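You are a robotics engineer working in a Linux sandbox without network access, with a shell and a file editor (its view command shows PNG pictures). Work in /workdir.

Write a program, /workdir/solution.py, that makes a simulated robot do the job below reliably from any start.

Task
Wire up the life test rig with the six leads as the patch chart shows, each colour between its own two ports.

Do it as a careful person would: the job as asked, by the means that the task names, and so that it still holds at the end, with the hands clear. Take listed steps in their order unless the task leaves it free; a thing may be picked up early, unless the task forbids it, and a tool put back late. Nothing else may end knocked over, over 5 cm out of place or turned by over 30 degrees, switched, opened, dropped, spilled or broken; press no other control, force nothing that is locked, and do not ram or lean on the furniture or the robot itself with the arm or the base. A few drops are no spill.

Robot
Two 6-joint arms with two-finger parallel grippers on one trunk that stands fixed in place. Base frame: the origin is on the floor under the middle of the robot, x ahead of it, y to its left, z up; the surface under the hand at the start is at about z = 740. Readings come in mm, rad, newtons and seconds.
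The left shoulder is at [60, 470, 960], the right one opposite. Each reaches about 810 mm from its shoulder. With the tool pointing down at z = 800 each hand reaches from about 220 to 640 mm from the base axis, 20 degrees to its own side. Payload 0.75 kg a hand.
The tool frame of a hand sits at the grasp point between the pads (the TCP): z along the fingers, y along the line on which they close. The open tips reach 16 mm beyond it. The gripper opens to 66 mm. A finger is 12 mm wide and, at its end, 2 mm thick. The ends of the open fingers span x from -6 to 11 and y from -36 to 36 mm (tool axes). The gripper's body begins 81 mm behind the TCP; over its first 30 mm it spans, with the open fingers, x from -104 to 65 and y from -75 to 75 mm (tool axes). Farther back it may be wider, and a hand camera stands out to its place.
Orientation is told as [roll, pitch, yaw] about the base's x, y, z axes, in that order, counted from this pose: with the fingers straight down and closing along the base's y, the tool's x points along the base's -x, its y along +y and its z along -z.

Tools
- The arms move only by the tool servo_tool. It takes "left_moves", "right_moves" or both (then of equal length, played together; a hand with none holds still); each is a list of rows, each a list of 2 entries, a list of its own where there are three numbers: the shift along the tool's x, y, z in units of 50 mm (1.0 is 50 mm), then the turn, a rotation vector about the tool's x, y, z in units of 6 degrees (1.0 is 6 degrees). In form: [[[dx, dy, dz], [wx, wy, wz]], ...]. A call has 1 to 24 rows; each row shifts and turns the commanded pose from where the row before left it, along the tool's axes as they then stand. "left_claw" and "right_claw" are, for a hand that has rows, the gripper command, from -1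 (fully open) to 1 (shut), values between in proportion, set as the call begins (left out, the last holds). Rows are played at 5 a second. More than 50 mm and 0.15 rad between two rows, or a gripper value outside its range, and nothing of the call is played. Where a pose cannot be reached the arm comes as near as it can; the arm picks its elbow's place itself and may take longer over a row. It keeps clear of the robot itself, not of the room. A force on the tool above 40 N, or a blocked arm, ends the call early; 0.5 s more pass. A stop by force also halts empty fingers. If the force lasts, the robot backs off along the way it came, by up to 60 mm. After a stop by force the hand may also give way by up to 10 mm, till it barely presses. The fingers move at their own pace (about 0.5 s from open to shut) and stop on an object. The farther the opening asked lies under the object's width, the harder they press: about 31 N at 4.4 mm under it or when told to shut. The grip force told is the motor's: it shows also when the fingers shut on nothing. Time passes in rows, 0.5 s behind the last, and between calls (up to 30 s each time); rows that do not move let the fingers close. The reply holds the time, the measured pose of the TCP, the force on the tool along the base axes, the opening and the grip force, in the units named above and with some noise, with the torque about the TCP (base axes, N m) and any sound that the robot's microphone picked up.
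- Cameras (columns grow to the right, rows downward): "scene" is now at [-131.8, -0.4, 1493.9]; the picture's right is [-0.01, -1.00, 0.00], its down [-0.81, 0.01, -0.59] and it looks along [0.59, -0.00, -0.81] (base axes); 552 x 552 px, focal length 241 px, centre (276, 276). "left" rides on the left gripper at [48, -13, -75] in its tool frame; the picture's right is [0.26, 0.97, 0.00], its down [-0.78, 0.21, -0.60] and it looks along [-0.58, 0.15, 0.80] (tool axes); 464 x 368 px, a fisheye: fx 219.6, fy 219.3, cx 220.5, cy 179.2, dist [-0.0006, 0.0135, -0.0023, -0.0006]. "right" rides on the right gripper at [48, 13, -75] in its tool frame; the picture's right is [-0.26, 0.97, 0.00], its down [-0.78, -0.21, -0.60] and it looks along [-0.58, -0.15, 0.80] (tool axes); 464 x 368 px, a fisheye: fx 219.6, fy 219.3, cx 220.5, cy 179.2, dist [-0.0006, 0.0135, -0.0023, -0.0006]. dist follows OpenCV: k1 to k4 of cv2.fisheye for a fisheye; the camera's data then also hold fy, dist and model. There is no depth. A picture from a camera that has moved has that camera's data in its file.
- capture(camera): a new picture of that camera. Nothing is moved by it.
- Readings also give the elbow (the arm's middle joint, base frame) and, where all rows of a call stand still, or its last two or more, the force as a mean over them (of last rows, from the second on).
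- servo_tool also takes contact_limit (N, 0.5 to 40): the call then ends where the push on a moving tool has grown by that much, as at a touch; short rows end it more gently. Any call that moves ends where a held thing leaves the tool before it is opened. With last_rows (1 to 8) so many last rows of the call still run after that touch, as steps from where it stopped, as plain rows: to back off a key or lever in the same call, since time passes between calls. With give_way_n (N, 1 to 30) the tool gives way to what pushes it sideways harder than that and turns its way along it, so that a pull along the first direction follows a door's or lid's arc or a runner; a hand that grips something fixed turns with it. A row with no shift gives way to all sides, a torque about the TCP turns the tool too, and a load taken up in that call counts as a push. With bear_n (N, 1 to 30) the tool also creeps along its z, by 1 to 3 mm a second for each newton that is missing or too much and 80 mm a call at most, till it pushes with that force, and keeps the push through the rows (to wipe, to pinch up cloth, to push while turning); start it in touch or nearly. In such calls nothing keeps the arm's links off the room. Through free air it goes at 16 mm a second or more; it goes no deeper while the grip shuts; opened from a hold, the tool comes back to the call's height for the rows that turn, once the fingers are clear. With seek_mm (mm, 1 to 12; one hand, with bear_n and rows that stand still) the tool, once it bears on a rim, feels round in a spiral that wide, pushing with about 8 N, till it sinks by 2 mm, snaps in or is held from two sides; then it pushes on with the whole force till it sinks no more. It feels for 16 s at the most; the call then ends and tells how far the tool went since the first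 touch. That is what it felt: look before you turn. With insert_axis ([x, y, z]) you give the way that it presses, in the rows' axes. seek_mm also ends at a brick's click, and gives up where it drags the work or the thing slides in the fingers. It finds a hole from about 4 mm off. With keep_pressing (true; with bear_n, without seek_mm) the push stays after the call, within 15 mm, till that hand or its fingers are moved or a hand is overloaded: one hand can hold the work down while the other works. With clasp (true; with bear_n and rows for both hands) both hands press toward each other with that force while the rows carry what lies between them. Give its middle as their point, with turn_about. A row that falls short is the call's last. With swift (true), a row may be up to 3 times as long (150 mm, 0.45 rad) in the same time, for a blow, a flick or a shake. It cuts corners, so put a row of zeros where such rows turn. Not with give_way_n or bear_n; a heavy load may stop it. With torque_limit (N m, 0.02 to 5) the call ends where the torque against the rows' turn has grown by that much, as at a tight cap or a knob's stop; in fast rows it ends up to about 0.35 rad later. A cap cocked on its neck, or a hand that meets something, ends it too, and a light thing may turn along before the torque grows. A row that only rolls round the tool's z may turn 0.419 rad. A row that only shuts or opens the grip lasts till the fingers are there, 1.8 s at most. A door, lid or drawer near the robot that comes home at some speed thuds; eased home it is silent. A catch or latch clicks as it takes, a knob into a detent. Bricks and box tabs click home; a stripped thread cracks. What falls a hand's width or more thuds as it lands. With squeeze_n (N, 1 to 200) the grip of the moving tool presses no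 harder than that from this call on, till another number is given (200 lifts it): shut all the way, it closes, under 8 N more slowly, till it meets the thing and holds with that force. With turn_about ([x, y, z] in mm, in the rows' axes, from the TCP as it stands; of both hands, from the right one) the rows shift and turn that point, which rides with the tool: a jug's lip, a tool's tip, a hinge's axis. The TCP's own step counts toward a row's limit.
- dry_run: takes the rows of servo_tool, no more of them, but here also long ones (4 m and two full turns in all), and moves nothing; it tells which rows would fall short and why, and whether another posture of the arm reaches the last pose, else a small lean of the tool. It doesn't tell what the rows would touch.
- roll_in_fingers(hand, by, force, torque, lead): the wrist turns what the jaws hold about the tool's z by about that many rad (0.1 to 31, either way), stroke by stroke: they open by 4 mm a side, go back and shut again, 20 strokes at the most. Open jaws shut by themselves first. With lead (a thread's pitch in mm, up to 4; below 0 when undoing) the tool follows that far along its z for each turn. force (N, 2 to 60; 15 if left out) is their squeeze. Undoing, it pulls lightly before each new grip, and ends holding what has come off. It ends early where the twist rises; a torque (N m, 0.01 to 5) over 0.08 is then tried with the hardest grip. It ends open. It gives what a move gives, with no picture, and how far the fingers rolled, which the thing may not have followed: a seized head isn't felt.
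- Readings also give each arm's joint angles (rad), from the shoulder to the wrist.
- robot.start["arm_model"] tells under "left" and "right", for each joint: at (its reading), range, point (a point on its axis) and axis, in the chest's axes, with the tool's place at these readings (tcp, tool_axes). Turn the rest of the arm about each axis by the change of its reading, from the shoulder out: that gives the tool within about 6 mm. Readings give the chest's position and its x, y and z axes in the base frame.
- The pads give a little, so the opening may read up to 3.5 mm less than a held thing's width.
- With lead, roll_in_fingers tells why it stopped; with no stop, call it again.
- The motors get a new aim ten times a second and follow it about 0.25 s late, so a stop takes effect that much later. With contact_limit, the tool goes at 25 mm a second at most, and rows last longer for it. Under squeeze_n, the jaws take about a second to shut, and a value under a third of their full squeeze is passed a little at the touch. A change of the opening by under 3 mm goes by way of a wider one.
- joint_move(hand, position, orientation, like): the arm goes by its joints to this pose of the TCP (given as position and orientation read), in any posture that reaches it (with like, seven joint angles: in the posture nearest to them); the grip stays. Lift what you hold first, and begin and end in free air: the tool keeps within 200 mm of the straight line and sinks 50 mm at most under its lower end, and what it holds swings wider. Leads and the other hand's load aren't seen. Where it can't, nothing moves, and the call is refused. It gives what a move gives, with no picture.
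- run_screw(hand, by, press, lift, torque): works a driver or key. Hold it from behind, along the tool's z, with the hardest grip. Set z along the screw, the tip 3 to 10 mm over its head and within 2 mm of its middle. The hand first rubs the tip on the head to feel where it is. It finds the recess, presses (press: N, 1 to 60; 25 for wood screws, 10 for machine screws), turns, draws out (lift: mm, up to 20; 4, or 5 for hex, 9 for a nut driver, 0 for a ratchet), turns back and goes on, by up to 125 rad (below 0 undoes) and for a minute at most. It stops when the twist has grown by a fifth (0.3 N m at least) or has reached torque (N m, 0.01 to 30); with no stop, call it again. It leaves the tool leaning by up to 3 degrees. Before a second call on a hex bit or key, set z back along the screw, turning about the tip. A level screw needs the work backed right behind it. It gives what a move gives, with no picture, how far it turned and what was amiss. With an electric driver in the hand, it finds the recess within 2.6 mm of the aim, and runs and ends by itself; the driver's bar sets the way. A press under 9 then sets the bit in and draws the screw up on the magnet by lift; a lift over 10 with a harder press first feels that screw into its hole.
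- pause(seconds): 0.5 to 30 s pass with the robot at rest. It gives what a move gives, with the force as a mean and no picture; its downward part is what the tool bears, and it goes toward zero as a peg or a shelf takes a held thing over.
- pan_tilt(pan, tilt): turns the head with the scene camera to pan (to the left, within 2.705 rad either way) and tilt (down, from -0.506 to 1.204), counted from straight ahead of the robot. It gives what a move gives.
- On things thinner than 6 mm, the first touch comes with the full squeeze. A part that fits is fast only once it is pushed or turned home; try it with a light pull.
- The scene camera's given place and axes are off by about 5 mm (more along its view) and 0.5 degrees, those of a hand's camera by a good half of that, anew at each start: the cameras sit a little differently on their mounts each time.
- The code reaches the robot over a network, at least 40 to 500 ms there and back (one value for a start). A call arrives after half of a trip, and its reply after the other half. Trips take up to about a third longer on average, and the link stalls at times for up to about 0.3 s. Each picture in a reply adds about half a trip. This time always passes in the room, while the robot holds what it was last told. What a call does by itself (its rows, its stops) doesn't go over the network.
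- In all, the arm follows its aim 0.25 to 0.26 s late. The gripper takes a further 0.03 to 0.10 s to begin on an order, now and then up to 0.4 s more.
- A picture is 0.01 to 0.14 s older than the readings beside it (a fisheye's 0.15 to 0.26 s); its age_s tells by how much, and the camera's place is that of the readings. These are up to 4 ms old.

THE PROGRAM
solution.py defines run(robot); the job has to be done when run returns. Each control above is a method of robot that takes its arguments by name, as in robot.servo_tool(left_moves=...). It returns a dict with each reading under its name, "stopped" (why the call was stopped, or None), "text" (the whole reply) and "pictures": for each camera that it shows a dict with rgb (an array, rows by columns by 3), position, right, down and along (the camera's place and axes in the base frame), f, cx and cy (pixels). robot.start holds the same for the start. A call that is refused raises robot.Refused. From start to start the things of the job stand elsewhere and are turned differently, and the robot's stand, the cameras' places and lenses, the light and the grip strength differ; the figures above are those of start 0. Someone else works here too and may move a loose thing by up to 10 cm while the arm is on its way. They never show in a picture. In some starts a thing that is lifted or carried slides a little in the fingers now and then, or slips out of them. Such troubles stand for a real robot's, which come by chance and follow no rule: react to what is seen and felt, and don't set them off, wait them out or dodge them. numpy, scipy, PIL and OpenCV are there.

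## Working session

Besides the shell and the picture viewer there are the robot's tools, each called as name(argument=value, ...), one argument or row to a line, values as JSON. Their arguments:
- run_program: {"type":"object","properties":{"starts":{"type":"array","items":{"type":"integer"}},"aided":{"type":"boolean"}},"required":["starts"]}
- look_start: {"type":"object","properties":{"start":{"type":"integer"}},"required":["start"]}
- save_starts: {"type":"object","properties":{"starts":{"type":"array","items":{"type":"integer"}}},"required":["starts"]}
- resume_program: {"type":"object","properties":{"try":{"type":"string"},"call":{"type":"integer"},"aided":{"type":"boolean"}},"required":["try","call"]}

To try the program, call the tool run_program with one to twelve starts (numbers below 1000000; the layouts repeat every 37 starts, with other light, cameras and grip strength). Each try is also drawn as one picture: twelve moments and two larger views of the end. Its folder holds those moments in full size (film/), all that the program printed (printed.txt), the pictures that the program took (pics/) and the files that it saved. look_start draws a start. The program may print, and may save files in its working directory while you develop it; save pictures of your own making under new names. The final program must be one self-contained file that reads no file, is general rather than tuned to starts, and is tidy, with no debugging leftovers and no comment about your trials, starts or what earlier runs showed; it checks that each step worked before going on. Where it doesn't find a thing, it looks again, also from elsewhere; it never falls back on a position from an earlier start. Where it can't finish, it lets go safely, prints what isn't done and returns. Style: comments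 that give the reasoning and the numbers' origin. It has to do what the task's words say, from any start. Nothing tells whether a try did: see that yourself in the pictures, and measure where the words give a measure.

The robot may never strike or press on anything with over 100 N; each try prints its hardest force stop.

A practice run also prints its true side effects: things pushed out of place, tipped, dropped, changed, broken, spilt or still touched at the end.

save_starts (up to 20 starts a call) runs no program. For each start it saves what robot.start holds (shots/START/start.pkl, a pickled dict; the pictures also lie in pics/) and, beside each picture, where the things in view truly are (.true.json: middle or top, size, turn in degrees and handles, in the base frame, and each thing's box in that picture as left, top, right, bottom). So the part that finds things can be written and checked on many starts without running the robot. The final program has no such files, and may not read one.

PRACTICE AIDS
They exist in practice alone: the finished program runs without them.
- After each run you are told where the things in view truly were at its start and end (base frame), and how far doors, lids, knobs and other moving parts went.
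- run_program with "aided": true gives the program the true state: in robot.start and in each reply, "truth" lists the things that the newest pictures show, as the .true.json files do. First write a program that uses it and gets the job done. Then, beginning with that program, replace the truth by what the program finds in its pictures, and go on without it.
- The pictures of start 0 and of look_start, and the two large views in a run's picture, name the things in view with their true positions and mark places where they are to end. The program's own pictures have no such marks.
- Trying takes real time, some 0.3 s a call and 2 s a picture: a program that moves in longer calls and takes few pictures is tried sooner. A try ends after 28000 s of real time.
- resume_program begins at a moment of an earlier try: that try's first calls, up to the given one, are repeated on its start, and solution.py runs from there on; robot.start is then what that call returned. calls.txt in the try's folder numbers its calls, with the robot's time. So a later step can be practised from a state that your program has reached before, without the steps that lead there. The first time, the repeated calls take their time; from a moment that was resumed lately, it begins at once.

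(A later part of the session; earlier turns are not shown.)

```bash
cd /workdir && wc -l src/*.py && cat src/j_insert.py
```

```text
   148 src/a_geom.py
   221 src/b_arm.py
   184 src/c_box.py
    40 src/d_survey.py
   132 src/e_plug.py
    97 src/f_chart.py
   151 src/g_hand.py
    68 src/h_held.py
   201 src/i_cell.py
   346 src/j_insert.py
   524 src/k_job.py
  2112 total
# ---------------------------------------------------------------------------
# Plugging in. A port takes the pin from about 1.5 mm off, and a joint that is
# asked for a small step sticks and then slips by more than that. So turn and
# elbow are set above the panel, and the shoulder alone brings the pin down.
# ---------------------------------------------------------------------------
SHOULDER = np.eye(6)[1]
ABOVE = 12.0  # height of the pin for looking and lining up; the arm's height scatters by 3 mm
BESIDE = 11.0  # from a port's middle to the plain panel: its ring has a radius of 7 mm
# How far the shoulder's aim lies above that of a descent, for it to stand and to rise.
STANDING, RISING = 0.018, 0.04


class PinGuess:
    """How far the pin may truly be from where it seems, ahead of the camera and to its left. The camera sees
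    the panel at 23 degrees, so that a pixel is 1.3 mm ahead and 0.5 mm across. Each miss narrows that down."""

    def __init__(self, ray):
        self.axes, self.offsets = rot_z(bearing(ray)), level_grid((0, 0), (6, 4), 0, 0.25)
        self.odds = (1 + np.sum((self.offsets[..., :2] / [2.4, 1.6]) ** 2, -1)) ** -3

    def best(self):
        # The port's mouth and the scatter of a descent together spread a try over about 1 mm.
        return self.axes @ self.offsets.reshape(-1, 3)[ndimage.gaussian_filter(self.odds, 4, mode="constant").argmax()]

    def missed(self, seeming):
        """Take in that the pin stood on the panel when it seemed to be this far from the port."""
        apart = norm((seeming @ self.axes + self.offsets)[..., :2], axis=-1)
        self.odds *= 1 - 0.85 * np.exp(-(apart / 1.4) ** 4)


class Insertion:
    """The way of a held plug into a socket. `goal` is the socket's place as this arm's readings count."""

    def __init__(self, cell, arm, socket, grip):
        self.cell, self.arm, self.socket, self.grip, self.goal = cell, arm, socket, grip, socket.place
        self.posture = self.choose_posture()
        self.lead = LEAD[1].copy()  # aim less reading: after a stroke, and for the shoulder after a descent
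        # While the shoulder goes down, the elbow slips inward and the turn follows the roll of the forearm.
        self.drift = rot_z(bearing(self.goal - arm.shoulder)) @ [-0.9, 0.6 + 0.5 * np.sign(self.posture[3]), 0]
        self.eye = None  # the camera's place in the latest picture
        self.idle = LEAD[1].copy()  # aim less reading at which the lowered pin would just not press
        self.snaps = cell.link.snaps

    def choose_posture(self):
        posture = upright_posture(self.cell.bench, self.arm, self.socket, self.grip)
        if posture is None or not LEAN - 0.4 < self.grip.lean < LEAN + 0.14:
            raise Trouble("the plug sits askew in the fingers")
        return posture

    def tip(self, q=None):
        return self.arm.point(self.grip.tip, q)

    def depth(self):
        return (self.goal - self.tip())[2]

    def snapped(self):
        return self.cell.link.snaps > self.snaps

    def swung(self, q, height):
        """These joint angles with the shoulder turned so that the pin is this high above the panel."""
        tip = self.tip(q)
        return q + SHOULDER * (tip[2] - self.goal[2] - height) / norm((tip - self.arm.shoulder)[:2])

    def over(self, place, height):
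        """Joint angles with the plug upright over a place on the panel."""
        return self.swung(self.arm.bring(self.posture, self.grip.tip, place, self.grip.upright, -UP, (1, 1, 1, 0.3, 1, 1)), height)

    def beside(self):
        """The places on the panel to either side of the port, as far as the hand has room there."""
        across = BESIDE * self.arm.pose(self.posture)[1][:, 1]
        places = [self.goal + across * self.arm.sign, self.goal - across * self.arm.sign]
        rooms = [min(self.cell.bench.clearance(self.arm, *self.arm.pose(self.over(place, 0)), 14), 6) for place in places]
        return [place for room, place in sorted(zip(rooms, places), key=lambda pair: -pair[0]) if room > 0 or room == max(rooms)]

    def play(self, way, **options):
        stopped = self.arm.play(way, **options)
        if self.arm.reading("opening") < 8:
            raise Trouble("the plug slipped out of the fingers")
        return stopped

    def approach(self, via=()):
        self.cell.travel(self.arm, self.over(self.beside()[0], ABOVE + 3), via=via)
        self.lead[1] = self.idle[1] = np.clip(self.arm.lead[1, 1], -0.016, 0.0)
        self.snaps = self.cell.link.snaps
        self.sight()
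        self.measure((5, 1.5), 0.3, 20)
        self.straighten()

    def sight(self):
        """Take a picture and place the port by the print round it. The plug is in the same picture, so that the
        arm's own errors drop out."""
        tag(self.socket.colour, self.grip)
        view, box = self.arm.look(), self.socket.box
        for boxes, shift, turn in ((self.cell.bench.boxes, 2, 0.015), ([box], 3, 0.03), (self.cell.bench.boxes, 4, 0.04)):
            true, found = locate(view, boxes, shift, turn, box) or (None, [])
            if sum(match[0] is box for match in found) >= 2:
                break
        else:
            # With most of the print hidden, a few clear marks near the port will do.
            found = [match for match in match_marks(view, [box], 14) if match[3] > 0.75]
            true = found and view.moved(view_change(view, found, 2, 0.012))
            note("  few marks", len(found))
        goal = view.position + view.axes @ true.axes.T @ (self.socket.place - true.position) if true else None
        if goal is None or norm(goal - self.socket.place) > 9:
            note("  unseen", goal)
            self.cell.jolted = True
            raise Trouble("the panel is not where it was")
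        self.goal, self.eye = goal, view.position
        self.grip.take(view, *self.arm.pose())

    def measure(self, *freedom):  # DEV
        contrast = self.grip.measure(*freedom)  # DEV
        note("sight goal", self.goal - self.socket.place, "tip", self.grip.tip, self.grip.lean - LEAN, contrast, "off", self.off(self.tip()))  # DEV

    def off(self, p):  # DEV
        return (p - self.goal) @ rot_z(bearing(self.arm.pose()[1][:, 2]))  # DEV

    def straighten(self):
        """Set the plug upright if it has turned out to lean by more than the port forgives."""
        if norm(self.arm.pose()[1] @ self.grip.upright + UP) > 0.09:
            note("  straighten")
            self.posture = self.choose_posture()
            self.arm.move(self.swung(self.arm.q, ABOVE + 3), self.over(self.tip() * [1, 1, 0] + self.goal[2] * UP, ABOVE + 3), step=10)
            self.sight()

    def lap(self):
        """Lead the pin round the port, lightly on the panel. This pushes aside any cable that the plug's body,
        whose corners reach 9 mm out, would come down on. The lap grows each time that a cable was in the way."""
        arm, radius = self.arm, min(14 + 4 * self.socket.snags, 22)
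        start, centre = self.tip() - self.goal, np.r_[self.goal[:2], self.tip()[2] - 3]
        # Outward first and last: the shoulder then goes on descending, as it did and as it will.
        sense, way = np.sign(np.cross(start, self.goal - arm.shoulder)[2]), [arm.q]
        for turn in bearing(start) + sense * np.linspace(0.25, 2 * np.pi + 0.1, 20):
            for place in centre + np.outer(np.linspace(radius, 9, 4), heading(turn)):
                q = arm.bring(way[-1], self.grip.tip, place)
                if (q[2] > LOWEST[2] - 0.05 and self.socket.box.distance(place) < -7
                        and self.cell.bench.clearance(arm, *arm.pose(q + SHOULDER * -0.005), 12) > 0):
                    break
            way.append(q)
        # Friction is made up for joint by joint; left to the shoulder, it would press with 12 N and pivot the plug.
        backlash = np.array([0.006, 0.8 * RISING, 0.012, 0, 0, 0])
        stopped = self.play([q + self.idle - backlash * (q < before) for before, q in zip(way, way[1:])])
        note("  lap", radius, self.off(self.tip()), stopped or "")

    def feel(self, clear):
        """Set the pin on the panel beside the port, which is first cleared of cables if need be. A picture tells the
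        direction to the pin's tip but hardly the distance; now the tip is where that line meets the panel.
        Gives False if it stands on something else."""
        grip = self.grip
        for place in self.beside():
            self.line_up(place, 2.5)
            if not clear:
                self.lower(2)
                self.lap()
            self.lower(5)
            if self.depth() > 2.5:
                self.lower(4)
            self.sight()
            self.measure((3, 1), 0.15, 20)
            farther = norm(self.tip() - self.eye) * self.depth() / (self.tip() - self.eye)[2]
            note("FEEL", farther)
            # A cable under the pin makes it seem 10 mm farther.
            if -13 < farther < 6:
                grip.tip += farther * unit(grip.tip - grip.view.position)
                self.measure((1, 0.6), 0.12, 0)
                grip.tip += (grip.tip - grip.view.position) * self.depth() / (self.tip() - self.eye)[2]
                self.straighten()
                return True
        return False

    def line_up(self, target, tolerance=0.7):
        """Set turn and elbow so that the shoulder will swing the pin on to a place on the panel.

        A stroke that is run again ends within about 0.7 mm of the same place, so it is repeated
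        with its end corrected by a part of what it missed.
        """
        arm, back, target = self.arm, np.array([-0.014, 0, -0.026, 0, 0, 0]), target - self.drift
        for k in range(7):
            miss = self.tip(self.swung(arm.q, 0)) - target
            note("  miss", self.off(miss + self.goal)[:2], -self.depth())
            if norm(miss[:2]) < tolerance + 0.15 * k and self.depth() < -3:
                return
            want = self.swung(arm.bring(arm.q, self.grip.tip, target), ABOVE - 2)
            if k:
                self.lead[[0, 2]] = np.clip(self.lead + 0.65 * (want - arm.q), LEAD[1] - 0.02, LEAD[1] + 0.02)[[0, 2]]
            aim = np.r_[(want + self.lead)[:3] - STANDING * SHOULDER[:3], arm.aim[3:]]
            first = aim + SHOULDER * np.interp(want[1] - arm.q[1], (-0.006, -0.003, 0.008, 0.012), (STANDING - RISING, 0, 0, STANDING))
            # The pin leaves the panel before it moves along it.
            lift = [arm.aim + SHOULDER * (first - arm.aim)] if self.depth() > -3 else []
            if self.play(lift + [first + back] * 2 + [aim + back * t for t in (0.55, 0.3, 0.1, 0)]):
                self.cell.jolted = True
                raise Trouble("the hand met something")
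        if norm((self.tip(self.swung(arm.q, 0)) - target)[:2]) > 4:
            raise Trouble("something holds the hand off the port")

    def lower(self, force):
        """Bring the pin down by the shoulder alone, till it presses with about this force. If it comes to rest
        above the panel, friction may hold back more than was thought; that is borne out if it then goes on."""
        arm, lead, steps = self.arm, self.idle[1], (0.45, 0.65, 0.8, 0.9, 1)
        self.idle = np.where(SHOULDER, lead, arm.aim - arm.q)
        for _ in range(3):
            before = self.depth()
            goal = arm.pushing(self.swung(arm.q, min(-before, 0)), self.grip.tip, -force * UP)[1] + lead
            self.play([arm.aim + SHOULDER * (goal - arm.aim[1]) * t for t in steps])
            note("  entry", self.off(self.tip()), lead * 1000)
            if self.depth() < before + 0.7:
                break
            self.idle[1] = lead
            if self.depth() > -0.8:
                break
            lead, steps = min((arm.aim - arm.q)[1], lead + 0.012, 0.02), (0.7, 1)

    def push(self, drift):
        """Push, harder step by step, till the plug snaps in (at about 9 N) or sinks no more.

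        A plug pivots in the fingers, and jams in the port once it leans. So the hand is held over the port:
        where it entered, but for the share `drift` of its offset, which is put down to the plug's lean.
        """
        arm, trim, force = self.arm, 0.0, 6.0
        forward = unit(arm.pose()[1][:, 2] * [1, 1, 0])
        entry = (self.tip() - self.goal) @ forward
        for _ in range(8):
            before, q, snapped = self.depth(), arm.q, self.snapped()
            # Till the port has caught the pin, steering would only slide it over the panel.
            if before > 1.5:
                miss = entry * np.interp(before, (3, 7), (1, 1 - drift)) - (self.tip() - self.goal) @ forward
                trim = np.clip(trim + 0.6 * miss, -2.5, 2.5)
                q = arm.bring(q, self.grip.tip, self.tip() - 3 * UP + (miss + trim) * forward, self.grip.upright, -UP, np.ones(6))
            aim = arm.pushing(q, self.grip.tip, -force * UP) + self.idle - [0, 0, 0.004, 0, 0, 0]
            stopped = self.play(list(np.linspace(arm.aim, aim, 3)[1:]))
            note("  push", force, self.off(self.tip()), stopped or "")
            if snapped or stopped or not -2 < self.depth() < PIN + 4:
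                return
            if self.snapped():
                force = max(force + 2, 11)
            # The rim's funnel may still guide a pin that has sunk into it; the plain panel does not.
            elif self.depth() < before + 0.8 and force >= (6 if self.depth() < 0.4 else 12 if self.depth() < 3 else 15):
                return
            else:
                force = min(force + 3, 15)

    def ease(self):
        """Stop pressing, and hold the plug so lightly for a moment that the port sets it straight."""
        self.play([self.arm.rest()] * 2)
        try:
            self.play([self.arm.aim] * 4, opening=0, squeeze_n=1.5)
        finally:
            self.arm.play([self.arm.aim] * 2, opening=0, squeeze_n=200)
        note("  eased", self.off(self.tip()))

    def pull(self):
        """Draw the pin straight out. Gives False if the plug holds against a light pull."""
        arm = self.arm
        self.play([arm.rest()] * 2)
        # An aim 26 mm above the soft arm pulls with 10 to 15 N.
        for _ in range(3):
            if self.depth() > -4:
                above = np.r_[self.tip()[:2], self.goal[2] + ABOVE]
                arm.move(arm.bring(arm.q, self.grip.tip, above, self.grip.upright, -UP, np.ones(6)), step=6)
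                note("  pull", self.off(self.tip()))
        return self.depth() < 8

    def draw(self, force, sway=0):
        """Pull on the plug with about this force, while the hand circles by `sway` mm."""
        arm, upright = self.arm, self.grip.upright
        way = [arm.bring(arm.q, self.grip.tip, self.tip() + sway * heading(turn), upright, arm.pose()[1] @ upright, np.ones(6))
               for turn in np.arange(1, 16) * np.pi / 4 if sway]
        lead = arm.rest() - arm.q - STANDING * SHOULDER
        self.play([arm.pushing(q, self.grip.tip, force * UP) + lead for q in way + [arm.q] * 2])
        note("  draw", force, self.off(self.tip()))

    def home(self):
        """Whether the plug holds against a light pull and its body sits on the panel. The snap comes 2 mm short
        of that, so it is heard with a cable under the body, too; a picture tells the height to 0.8 mm."""
        self.play([self.arm.rest()] * 2)
        self.draw(7)
        try:
            self.sight()
        except Trouble:
            return self.depth() > 8
        self.measure((5, 1), 0.09, 20)
        ray = self.tip() - self.eye
        standing = PIN + self.eye[2] + ray[2] * norm((self.goal - self.eye)[:2]) / norm(ray[:2]) - self.goal[2]
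        note("standing", standing)
        return standing < 1.5 and self.depth() > 6

    def loosen(self):
        """Work the plug out; pulled straight, it would wedge and lift its box. If it holds, or has come
        to sit on a cable four times over, push it in as far as it goes and give False."""
        for force, sway in ((9, 5), (12, 5), (15, 7), (18, 7)):
            if self.depth() > 3 and self.socket.snags < 4:
                self.draw(force, sway)
        if self.depth() < 3:
            self.arm.move(self.swung(self.arm.q, ABOVE))
            return True
        self.ease()
        self.push(0.0)
        print(f"the {self.socket} does not go quite home")
        return False

    def peck(self, guess):
        """Try the likeliest place for the port. Gives how deep the pin went."""
        self.line_up(self.goal - guess.best())
        self.lower(3)
        entry = self.tip() - self.goal
        self.push(0.4)
        for _ in range(2):
            if not self.snapped() and 5 < self.depth() < PIN + 4:
                self.ease()
                self.push(0.0)
        note("PECK", 0, self.snapped(), self.depth(), "seen", entry @ guess.axes, guess.best() @ guess.axes, 0)
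        if -2 < self.depth() < 3:
            guess.missed(entry)
        return self.depth()

    def run(self):
        """Plug in and let go. What a touch on the panel has told of the pin is trusted for three tries."""
        guess, trust, clear = PinGuess(self.tip() - self.eye), 0, False
        for _ in range(9):
            depth = -np.inf
            if trust or self.feel(clear):
                depth, trust = self.peck(guess), (trust or 3) - 1
            # A plug that has shifted in the fingers jams within 7 mm; a cable stops it above the panel or deeper.
            clear = -2 < depth < 7.5 and not self.snapped()
            if clear and depth < 3:
                continue
            if (self.snapped() or not self.pull()) and (self.home() or not self.loosen()):
                return self.release()
            if depth > PIN + 4:
                break
            self.socket.snags += not clear
            trust, self.snaps = 0, self.cell.link.snaps
            self.sight()
            self.measure((5, 1), 0.3, 29)
            self.straighten()
        self.arm.move(self.swung(self.arm.q, ABOVE))
        raise Trouble("the plug does not go in")

    def release(self):
        """Let go of the seated plug. The fingers leave along themselves, so that they slide out from under the cable."""
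        arm = self.arm
        self.socket.filled, self.cell.held = True, None
        arm.play([arm.rest()] * 2)
        arm.play([arm.aim], opening=22)
        tcp, axes = arm.pose()
        arm.move(arm.bring(arm.q, np.zeros(3), tcp - 40 * axes[:, 2] + 15 * UP), step=15)
```

```bash
cd /workdir && cat src/a_geom.py src/g_hand.py src/h_held.py && cat dev.py && cat ed.py
```

```text
import base64
import contextlib
import functools
import itertools

import cv2
import numpy as np
from scipy import ndimage
from scipy.optimize import least_squares, linear_sum_assignment, minimize
from scipy.spatial import ConvexHull
from scipy.spatial.transform import Rotation

# ---------------------------------------------------------------------------
# Geometry. Lengths are in mm and angles in rad, in the base frame.
# ---------------------------------------------------------------------------
rad = np.radians
norm = np.linalg.norm
UP = np.array([0.0, 0.0, 1.0])
TABLE = 740.0  # height of the bench top


def rot_x(a):
    return np.array([[1, 0, 0], [0, np.cos(a), -np.sin(a)], [0, np.sin(a), np.cos(a)]])


def rot_y(a):
    return np.array([[np.cos(a), 0, np.sin(a)], [0, 1, 0], [-np.sin(a), 0, np.cos(a)]])


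def rot_z(a):
    return np.array([[np.cos(a), -np.sin(a), 0], [np.sin(a), np.cos(a), 0], [0, 0, 1]])


def rot_of(vector):
    return cv2.Rodrigues(np.array(vector, float))[0]


def vector_of(rotation):
    return Rotation.from_matrix(rotation).as_rotvec()


def wrap(a):
    return (a + np.pi) % (2 * np.pi) - np.pi


def unit(v):
    return v / (norm(v, axis=-1, keepdims=True) + 1e-12)


def heading(a):
    return np.stack([np.cos(a), np.sin(a), np.zeros_like(a, float)], -1)


def bearing(v):
    return np.arctan2(v[..., 1], v[..., 0])


def tool_axes(yaw, pitch=0.0, roll=0.0):
    """The tool's axes, as columns, for an orientation as the robot tells it."""
    return rot_z(yaw) @ rot_y(pitch) @ rot_x(roll) @ np.diag([-1.0, 1.0, -1.0])


class View:
    """A picture with its lens, seen from a pose (axes: right, down, along)."""

    def __init__(self, picture, position=None, axes=None):
        self.picture = picture
        self.rgb = picture["rgb"]
        if position is None:
            position = picture["position"]
            u, _, vt = np.linalg.svd(np.array([picture[k] for k in ("right", "down", "along")]).T)
            axes = u @ vt
        self.position, self.axes = np.array(position, float), axes
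        self.focal = np.array([picture["f"], picture.get("fy", picture["f"])])
        self.centre = np.array([picture["cx"], picture["cy"]])
        self.dist = picture["dist"] if picture.get("model") == "fisheye" else None

    def moved(self, change):
        """The same picture from a pose shifted by change[:3] and turned by change[3:]."""
        return View(self.picture, self.position + change[:3], rot_of(change[3:]) @ self.axes)

    def stretch(self, angle):
        a, k = angle * angle, self.dist
        return 1 + a * (k[0] + a * (k[1] + a * (k[2] + a * k[3])))

    def pixels(self, points):
        v = (np.asarray(points, float) - self.position) @ self.axes
        if self.dist is None:
            return self.centre + self.focal * v[..., :2] / np.maximum(v[..., 2:], 1e-3)
        r = np.hypot(v[..., :1], v[..., 1:2]) + 1e-9
        angle = np.minimum(np.arctan2(r, v[..., 2:]), 1.7)
        return self.centre + self.focal * v[..., :2] * (angle * self.stretch(angle) / r)

    def rays(self, pixels):
        p = (np.asarray(pixels, float) - self.centre) / self.focal
        if self.dist is None:
            return unit(np.concatenate([p, np.ones_like(p[..., :1])], -1)) @ self.axes.T
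        r = np.hypot(p[..., :1], p[..., 1:]) + 1e-9
        angle = r
        for _ in range(4):
            angle = r / self.stretch(angle)
        return np.concatenate([p * np.sin(angle) / r, np.cos(angle)], -1) @ self.axes.T

    def on_level(self, pixels, z):
        """Where the pixels' rays meet the level plane at height z."""
        d = self.rays(pixels)
        return self.position + d * (z - self.position[2]) / np.minimum(d[..., 2:], -1e-3)

    def shows(self, pixels, margin=0):
        """Which pixels lie in the picture; a fisheye's image circle ends 1.1 rad off its axis."""
        size = np.array(self.rgb.shape[1::-1])
        ok = np.all((pixels >= margin) & (pixels <= size - 1 - margin), -1)
        if self.dist is not None:
            ok &= norm(pixels - self.centre, axis=-1) < 1.1 * self.focal[0] - margin
        return ok

    def sample(self, image, points):
        """Values of an image at a two-dimensional array of points in space."""
        uv = self.pixels(points).astype(np.float32)
        return cv2.remap(image, uv, None, cv2.INTER_LINEAR, borderMode=cv2.BORDER_REPLICATE)

    def grey(self):
        return self.rgb.astype(np.float32).mean(2)


class Solid:
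    """A convex thing, given by its corners."""

    def __init__(self, corners):
        self.planes = np.unique(ConvexHull(corners).equations.round(6), axis=0)

    def heights(self, points):
        return np.asarray(points) @ self.planes[:, :3].T + self.planes[:, 3]

    def gap(self, points):
        """How far points lie outside, at least."""
        return functools.reduce(np.maximum, (points @ plane[:3] + plane[3] for plane in self.planes))

    def hides(self, eye, points, margin=0.0):
        start, end = self.heights(eye) - margin, self.heights(points) - margin
        crossing = start / np.where(np.abs(start - end) < 1e-9, 1e-9, start - end)
        enters = np.where(start > 0, np.where(end > 0, 2, crossing), 0).max(-1)
        leaves = np.where((start <= 0) & (end > 0), crossing, 1).min(-1)
        return enters < leaves


def corners(xs, ys, zs):
    return np.array(list(itertools.product(xs, ys, zs)), float)
# ---------------------------------------------------------------------------
# The hand, and what stands in its way.
# ---------------------------------------------------------------------------
FINGERTIP = 16.0  # beyond the TCP
# A lying plug is taken with the hand leaning back over its cable. At 37 degrees the bracket on
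# the hand's back clears the bench then, and the camera clears the panels once the plug is upright.
TILT = rad(37)
LEAN = np.pi / 2 - TILT  # between such a plug and the fingers
JAWS = 27  # opening for a plug: 7 mm to spare a side, and the next plug lies 25 mm off
HOVER = 40  # from this height the hand takes its last look at a plug and comes straight down


@functools.lru_cache(None)
def hand_shape(sign, opening):
    """The hand's convex parts in its own axes, and points spread over them.

    Fingers, camera, rail, motor and bracket, as measured in pictures of one hand by the other.
    """
    finger = np.r_[corners((-6, 7), (0, 2), (FINGERTIP,)), corners((-21, 21), (2, 24), (-32,)),
                   corners((-30, 30), (2, 29), (-62,)), corners((-22, 22), (4, 29), (-85,))] + [0, opening / 2, 0]
    parts = [finger, finger * [1, -1, 1], corners((42, 66), (13 * sign - 10, 13 * sign + 10), (-93, -73)),
             corners((-32, 30), (-77, 77), (-112, -79)), corners((-36, 30), (-36, 36), (-235, -112)),
             corners((-110, -32), (-26, 26), (-148, -96))]
    cloud = np.array([a + (b - a) * t for part in parts for a, b in itertools.combinations(part, 2) for t in np.linspace(0, 1, 7)])
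    solids = [Solid(part) for part in parts]
    # Only points on the parts' edges matter, and one for each 8 mm of them.
    cloud = cloud[np.any([(np.abs(solid.heights(cloud)) < 0.01).sum(1) * (solid.gap(cloud) < 0.01) > 1 for solid in solids], axis=0)]
    return solids, np.concatenate([*parts, cloud[np.unique(np.round(cloud / 8), axis=0, return_index=True)[1]]])


class Fingers:
    """What a hand's own fingers hide from its camera."""

    def __init__(self, arm):
        self.tcp, self.axes = arm.pose()
        self.parts = hand_shape(arm.sign, round(arm.reading("opening")))[0][:2]

    def hides(self, eye, points, margin):
        eye, points = (eye - self.tcp) @ self.axes, (points - self.tcp) @ self.axes
        return np.any([part.hides(eye, points, margin) for part in self.parts], axis=0)


class Socket:
    """A port, the colour that the chart gives it, and whether its plug is in."""

    def __init__(self, box, name):
        self.box, self.name, self.colour, self.filled = box, name, None, False
        self.snags = 0  # how often a cable has been in its plug's way

    def __str__(self):
        return f"{self.colour} lead in {self.box.name} {self.name}"

    @property
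    def place(self):
        return self.box.port(self.name)

    def outline(self):
        """Points on a plug that stands here."""
        return self.place + np.r_[corners((-6.5, 0, 6.5), (-6.5, 0, 6.5), (15, BODY)), corners((-3, 3), (-3, 3), (BODY + 10,))]


class Bench:
    """The boxes, their sockets, the chart and the robot's own stand."""

    def __init__(self, boxes):
        self.boxes, self.chart, self.solids = boxes, None, []
        self.sockets = [Socket(box, name) for box in boxes for name in box.ports]

    def rebuild(self):
        self.solids = [Solid(box.to_base(corners(*[(-d / 2, d / 2) for d in box.size[:2]], (-box.size[2], 0)))) for box in self.boxes]
        # The chart is placed by the head camera alone, so it is taken 15 mm nearer and wider.
        sheet = on_sheet(self.chart - [15, 0, 0], corners((-SHEET[0] / 2 - 15, SHEET[0] / 2 + 15), (0, SHEET[1] + 15), (0,))[:, :2])
        self.solids.append(Solid(np.r_[sheet, sheet * [1, 1, 0] + TABLE * UP]))
        # The robot's stand is 95 mm higher than the bench and ends 175 mm ahead of its middle.
        self.solids.append(Solid(corners((-300, 180), (-800, 800), (600, 838))))

    def audit(self, found):
        """Note the ports that these matches show empty. Beside a plug a port's ring correlates by 0.9 at the most."""
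        for socket, (box, mark, _, correlation) in itertools.product(self.sockets, found):
            if socket.filled and box is socket.box and norm(mark - box.ports[socket.name]) < 3 and correlation > 0.95:
                note("AUDIT", str(socket), correlation)
                socket.filled = False

    def clearance(self, arm, tcp, axes, opening):
        """How far a hand in one or many poses stays from boxes, chart, stand and the plugs that are in."""
        parts, cloud = hand_shape(arm.sign, opening)
        cloud = tcp[..., None, :] + cloud @ np.swapaxes(axes, -1, -2)
        points = [box.to_base(corners(*[(-d / 2, d / 2) for d in box.size[:2]], (0,))) for box in self.boxes]
        points = (np.concatenate(points + [s.outline() for s in self.sockets if s.filled]) - tcp[..., None, :]) @ axes
        return np.min([solid.gap(cloud).min(-1) for solid in self.solids] + [part.gap(points).min(-1) for part in parts], axis=0)


class Grasp:
    """A way to take a lying plug: the fingertips stand on the bench on either side of its middle. The camera
    is on the pin's side (turn 0) or the cable's (turn pi), and the hand leans away from the camera by `tilt`.
    Jaws that come down turned by `skew` open wider, and twist the plug into line as they close."""

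    def __init__(self, arm, turn=0.0, tilt=TILT, skew=0.0):
        self.arm, self.turn, self.tilt, self.skew = arm, turn, tilt, skew
        self.axes, self.jaws = tool_axes(np.pi + turn + skew, tilt), JAWS + round(25 * abs(skew))
        self.way, self.for_plugging = (arm, turn, tilt, skew), (turn, tilt, skew) == (0, TILT, 0)

    def closed(self):
        return Grasp(self.arm, self.turn, self.tilt)

    def pose(self, place, angle, lift=0.0):
        axes = np.stack([heading(angle), heading(angle + np.pi / 2), heading(angle) * 0 + UP], -1) @ self.axes
        # A leaning finger stands on its corner, 6 mm off its middle.
        return place - FINGERTIP * axes[..., 2] + (6 * abs(np.sin(self.tilt)) - THICK / 2 + lift) * UP, axes

    def joints(self, plug, lift):
        q, reached = self.arm.joints_for(*self.pose(plug.place, plug.angle, lift), spare=0)
        if not reached:
            raise Trouble("the plug lies out of reach")
        return q

    def possible(self, bench, places, angles, spare=SPARE, room=6):
        """For which of these lying plugs the arm reaches this grasp, with room for the hand on its way down."""
        poses = [self.pose(np.array(places), np.array(angles), lift) for lift in (0, HOVER)]
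        (low, low_ok), (high, high_ok) = (self.arm.joints_for(*pose, spare) for pose in poses)
        fits = low_ok & high_ok & (norm(high - low, axis=1) < 1)
        for tcp, axes in poses:
            for part in np.array_split(np.flatnonzero(fits), fits.sum() // 200 + 1):
                fits[part] = bench.clearance(self.arm, tcp[part], axes[part], self.jaws) > room
        return fits

    def grip(self, plug, tcp, axes, on_edge=False):
        """The grip that the hand gets on a plug if it closes in this pose."""
        # That the fingertips stand on the bench fixes the height better than the readings do. Plugs
        # seen seated in their ports show that they then sit 2.9 mm farther up the pads than drawn.
        height, along = self.pose(plug.place, plug.angle)[0][2] - 2.9 - 2 * on_edge, heading(plug.angle) @ axes
        return Grip((plug.tip - np.r_[tcp[:2], height]) @ axes * [1, 0, 1], np.arctan2(along[0], along[2]), on_edge)


def upright_posture(bench, arm, socket, grip=None):
    """The best joint angles for pushing a plug into a socket; None if there are none."""
    grasp, plug = Grasp(arm), Plug(None, np.zeros(3), 0.0, 1.0)
    grip, best = grip or grasp.grip(plug, *grasp.pose(plug.place, plug.angle)), (None, -np.inf)
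    for yaw in np.arange(-1.2, 1.21, 0.08):
        axes = tool_axes(yaw, -np.arcsin(grip.upright[0]))
        q, reached = arm.joints_for(socket.place - axes @ grip.tip, axes)
        if reached:
            room = bench.clearance(arm, *arm.pose(arm.bring(q, grip.tip, socket.place - PIN * UP)), 20)
            # A bent elbow and a bent wrist are steadier; a straight wrist spins the forearm at the least change of pose.
            merit = min(room, 7) / 2 + 4 * min(q[2], 1.1) + 4 * min(q[4], 0.6) - 0.3 * abs(q[3]) - 0.5 * abs(yaw - socket.box.pose[2])
            # The cables rise straight out of the plugs that are in, and should not be pressed.
            for stub in ((s.place + np.outer((60, 80, 100), UP) - arm.pose(q)[0]) @ axes for s in bench.sockets if s.filled):
                merit -= max(25 - min(part.gap(stub).min() for part in hand_shape(arm.sign, 20)[0]), 0) / 25
            if room > 2 and max(abs(q[3]), abs(q[5])) < 2.6 and merit > best[1]:
                best = (q, merit)
    return best[0]
def held_edges(near, on_edge):
    """Stretches of a held plug's outline, as seen from the side `near` of the fingers' middle plane.

    Points count along the plug from its tip, across it, and toward the camera; the body's edges are
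    rounded by about 1 mm. Gives the points and a weight for each stretch. The tip's weigh most, and
    an edge that goes on beyond the tip counts against the fit.
    """
    edges = [((0, -0.7, 0), (0, 0.7, 0), 1.9)]
    for side in (-1, 1):
        for s, across, weight in ((-14.5, (2, 5), 1.5), (-43.7, (4, 5.3), 0.5)):
            edges.append((*[(s, side * t, 8.3 - t if on_edge else 6) for t in across], weight))
        rim = (8.1 * side, 0) if on_edge else (6.1 * side, -5 * side * near)
        edges += [((a, *rim), (b, *rim), 0.5) for a, b in ((-16, -22), (-24, -32), (-35, -42))]
        edges += [((a, 1.7 * side, 0), (b, 1.7 * side, 0), weight) for a, b, weight in ((-2, -5.5, 1), (-5.5, -9, 1), (1.5, 4, -0.6))]
        edges += [((-1.6, 1.6 * side, 0), (-0.2, 0.7 * side, 0), 1.3), ((-46, 3.3 * side, 0), (-53, 2.6 * side, 0), 0.3)]
    return np.array([np.linspace(a, b, 5) for a, b, _ in edges]), np.array([edge[2] for edge in edges])


class Grip:
    """A plug in the fingers: its pin's tip in the tool's axes, and its angle to the tool's z."""

    def __init__(self, tip, lean, on_edge=False):
        self.tip, self.lean, self.on_edge = np.array(tip, float), lean, on_edge
        self.view, self.slopes = None, []

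    @property
    def upright(self):
        """The line of the tool that is to point straight down: the plug's, as far as the camera clears the panel."""
        return self.frame(min(self.lean, LEAN + 0.03))[0]

    @staticmethod
    def frame(lean):
        return np.array([rot_y(lean)[:, 2], [0, 1, 0], rot_y(lean)[:, 0]])

    def take(self, view, tcp, axes):
        """Keep a picture. The camera rides on the hand, so all pictures show the plug at one place,
        each before another background."""
        self.view = View(view.picture, (view.position - tcp) @ axes, axes.T @ view.axes)
        light = cv2.GaussianBlur(20 * np.sqrt(view.rgb.astype(np.float32) + 4), (0, 0), 0.7)
        self.slopes = [[cv2.Sobel(light, cv2.CV_32F, 1 - k, k) / 8 for k in (0, 1)], *self.slopes[:2]]

    def measure(self, slack, pivot, hinge):
        """Fit the outline to the pictures. The plug may lie off by `slack` along and across itself, and be
        pivoted by up to `pivot` about the point `hinge` mm behind its tip."""
        ways = self.frame(self.lean)[:2]
        points, weights = held_edges(np.sign((self.view.position - self.tip)[1]), self.on_edge)
        step, pivots = 0.3 if slack[0] > 3 else 0.2, np.arange(-pivot, pivot + 0.01, 0.03)
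        # A kinked cable can hold a lying plug's tail up, but hardly its pin.
        pivots = pivots[(self.lean + pivots > LEAN - 0.46) & (self.lean + pivots < LEAN + 0.16)]
        shifts = level_grid((0, 0), step * np.round(np.add(slack, step) / step), 0, step)[..., :2]
        tips = [self.tip + hinge * (self.frame(self.lean + turn) - self.frame(self.lean))[0] for turn in pivots]
        scores = np.zeros((len(pivots), *shifts.shape[:2]))
        ages = 0.6 ** np.arange(len(self.slopes))
        for score, tip, turn in zip(scores, tips, pivots):
            outline = tip + points @ self.frame(self.lean + turn)
            lines = unit(self.view.pixels(outline[:, -1]) - self.view.pixels(outline[:, 0]))
            pixels = self.view.pixels(outline.reshape(-1, 3) + shifts.reshape(-1, 1, 2) @ ways).astype(np.float32)
            for slopes, share in zip(self.slopes, ages / ages.sum()):
                # Slopes are averaged with their signs, so that print behind the plug cancels out.
                right, down = (cv2.remap(slope, pixels, None, cv2.INTER_LINEAR).reshape(-1, *points.shape).mean(2) for slope in slopes)
                contrast = np.sqrt(norm(right * lines[:, 1:] - down * lines[:, :1], axis=2) + 1) @ weights / weights.sum()
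                score += share * contrast.reshape(score.shape)
        likely = scores * (1 - 0.04 * np.sum((shifts / slack) ** 2, -1) - 0.04 * (pivots[:, None, None] / (pivot + 0.01)) ** 2)
        inner = likely[:, 1:-1, 1:-1]
        k, y, x = np.add(np.unravel_index(inner.argmax(), inner.shape), (0, 1, 1))
        self.tip = tips[k] + (shifts[0, 0] - step * peak_of(scores[k], y, x)[::-1]) @ ways
        self.lean += pivots[k]
        return float(scores[k, y, x])
import sys,time,pickle,glob,os,traceback
INK_SCALE=4
for f in sorted(glob.glob('/workdir/src/*.py')):
    exec(compile(open(f).read(),f,'exec'))
np.set_printoptions(precision=2,suppress=True,linewidth=250)
PN={'sample':['EARTH','FEED','A','B','C'],'battery':['EARTH','POS','NEG'],'counter':['COM','1','2','3']}
def mk(f='/workdir/tpl4.pkl'):
    T=pickle.load(open(f,'rb')); B=[]
    for n,o in T.items():
        b=Box(n,[o['D'],o['W'],o['H']],o['pitch'],o['row'],PN[n],o['ink']); b.pose=o['pose'].copy(); B.append(b)
    return B
def fmt(a):
    if isinstance(a,np.ndarray): return '('+' '.join(('%.0f' if abs(x)>=50 else '%.1f' if abs(x)>=3 else '%.2f')%x for x in a.ravel())+')'
    if isinstance(a,(list,tuple)): return '['+' '.join(map(fmt,a))+']'
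    if isinstance(a,(float,np.floating)): return '%.2f'%a
    return str(a)
class Cap(BaseException): pass
L=None
def note(*a):
    if L is None: return
    if a[0]=='plan': L.now=a[1]
    if a[0]=='==': L.keep()
    L.say(*a)
def tag(t,grip=None):
    if L is not None: L.tag,L.grip=t,grip
class DevLink(Link):
    def __init__(s,robot,cap=1e9):
        super().__init__(robot); s.n=0; s.k=0; s.tag=''; s.grip=None; s.now=''; s.f=open('log.txt','w'); s.pf=open('pics.pkl','wb'); s.cell=None; s.cap=cap
    def say(s,*a): print(*map(fmt,a),file=s.f,flush=True)
    def keep(s):
        c=s.cell
        st=dict(arms=[(a.error,a.lead,a.aim,a.shoulder) for a in c.arms],boxes=[b.pose for b in c.bench.boxes],chart=c.bench.chart,
                sockets=[(x.colour,x.filled) for x in c.bench.sockets],shift=c.head_shift,front=c.front,parked=[a in c.parked for a in c.arms])
        pickle.dump(st,open(f'state{s.n}.pkl','wb'))
    def call(s,name,**k):
        if s.readings['clock']>s.cap: raise Cap()
        r=super().call(name,**k); s.n+=1
        if 'left_position' in r:
            ex=[l[:150] for l in r['text'].split('\n') if l.startswith('heard') or 'out of reach' in l]
            if 'squeeze_n' in k: ex+=[r['left_grasp_force'],r['right_grasp_force']]
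            for h in('left','right'):
                if h+'_moves' in k or k.get('hand')==h:
                    s.say(f"    #{s.n} [{r['clock']}] {h[0]} n={len(k.get(h+'_moves',[]))}",np.array(r[h+'_position']),'F',np.array(r[h+'_ft_force']).round(),'op',r[h+'_opening'],('STOP '+r['stopped'][:110]) if r['stopped'] else '',ex or '')
        if name=='capture':
            p=dict(r['pictures'][k['camera']]); p['tag']=s.tag; p['cam']=k['camera']; p['truth']=r.get('truth'); p['state']={a:b for a,b in s.readings.items() if a not in('pictures','truth','text','arm_model')}
            c=s.cell; p['extra']=None
            if c:
                p['boxes']=[b.pose.copy() for b in c.bench.boxes]; p['chart']=c.bench.chart; p['filled']=[x.filled for x in c.bench.sockets]; p['job']=s.now
                if k['camera']=='scene': v=View(p).moved(c.head_shift)
                else:
                    a=c.arms[k['camera']=='right']; v=a.view(p); p['pose']=a.pose()
                    if s.grip: p['extra']=((s.now or 'red').split()[0],*a.pose(),s.grip.tip.copy(),s.grip.lean)
                p['view']=(v.position,v.axes)
            p['rgb']=cv2.imencode('.png',p['rgb'])[1]; pickle.dump(p,s.pf); s.pf.flush()
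            if s.k%100==99: s.pf=open(f'pics{s.k//100+1}.pkl','wb')
            s.say(f'    #{s.n} pic',s.k,k['camera'],s.tag); s.k+=1; s.tag=''; s.grip=None
        return r
def restore(cell,state):
    st=pickle.load(open(state,'rb'))
    for a,x,p in zip(cell.arms,st['arms'],st['parked']):
        a.error,a.lead,a.aim,a.shoulder=x
        if p: cell.parked.add(a)
    for b,x in zip(cell.bench.boxes,st['boxes']): b.pose=x
    for b,x in zip(cell.bench.sockets,st['sockets']):
        b.colour,b.filled=x[:2]
    cell.bench.chart,cell.head_shift,cell.front=st['chart'],st['shift'],st['front']; cell.bench.rebuild()
def go(robot,cap=1e9,state=None,todo=None):
    global L
    L=link=DevLink(robot,cap); t=time.process_time()
    if 'arm_model' not in link.readings: link.readings=dict(link.readings,arm_model=pickle.load(open('/workdir/shots/0/start.pkl','rb'))['arm_model'])
    cell=link.cell=Cell(link,mk())
    try:
        if state: restore(cell,state)
        else: cell.prepare()
        (todo or Job.work)(Job(cell))
    except Cap: link.say('CAP')
    except BaseException: link.say('CRASH',traceback.format_exc())
    n=sum(x.filled for x in cell.bench.sockets)
    link.say('END',n,'t',link.readings['clock'],'cpu',time.process_time()-t)
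    print('filled',n)
def sub(f,a,b,n=1):
    s=open(f).read(); assert s.count(a)>=1,(f,a); assert n!=1 or s.count(a)==1,(f,a,s.count(a)); open(f,'w').write(s.replace(a,b))
A,B,C,E,G,H,I,J,K=['src/'+n+'.py' for n in 'a_geom b_arm c_box e_plug g_hand h_held i_cell j_insert k_job'.split()]
```

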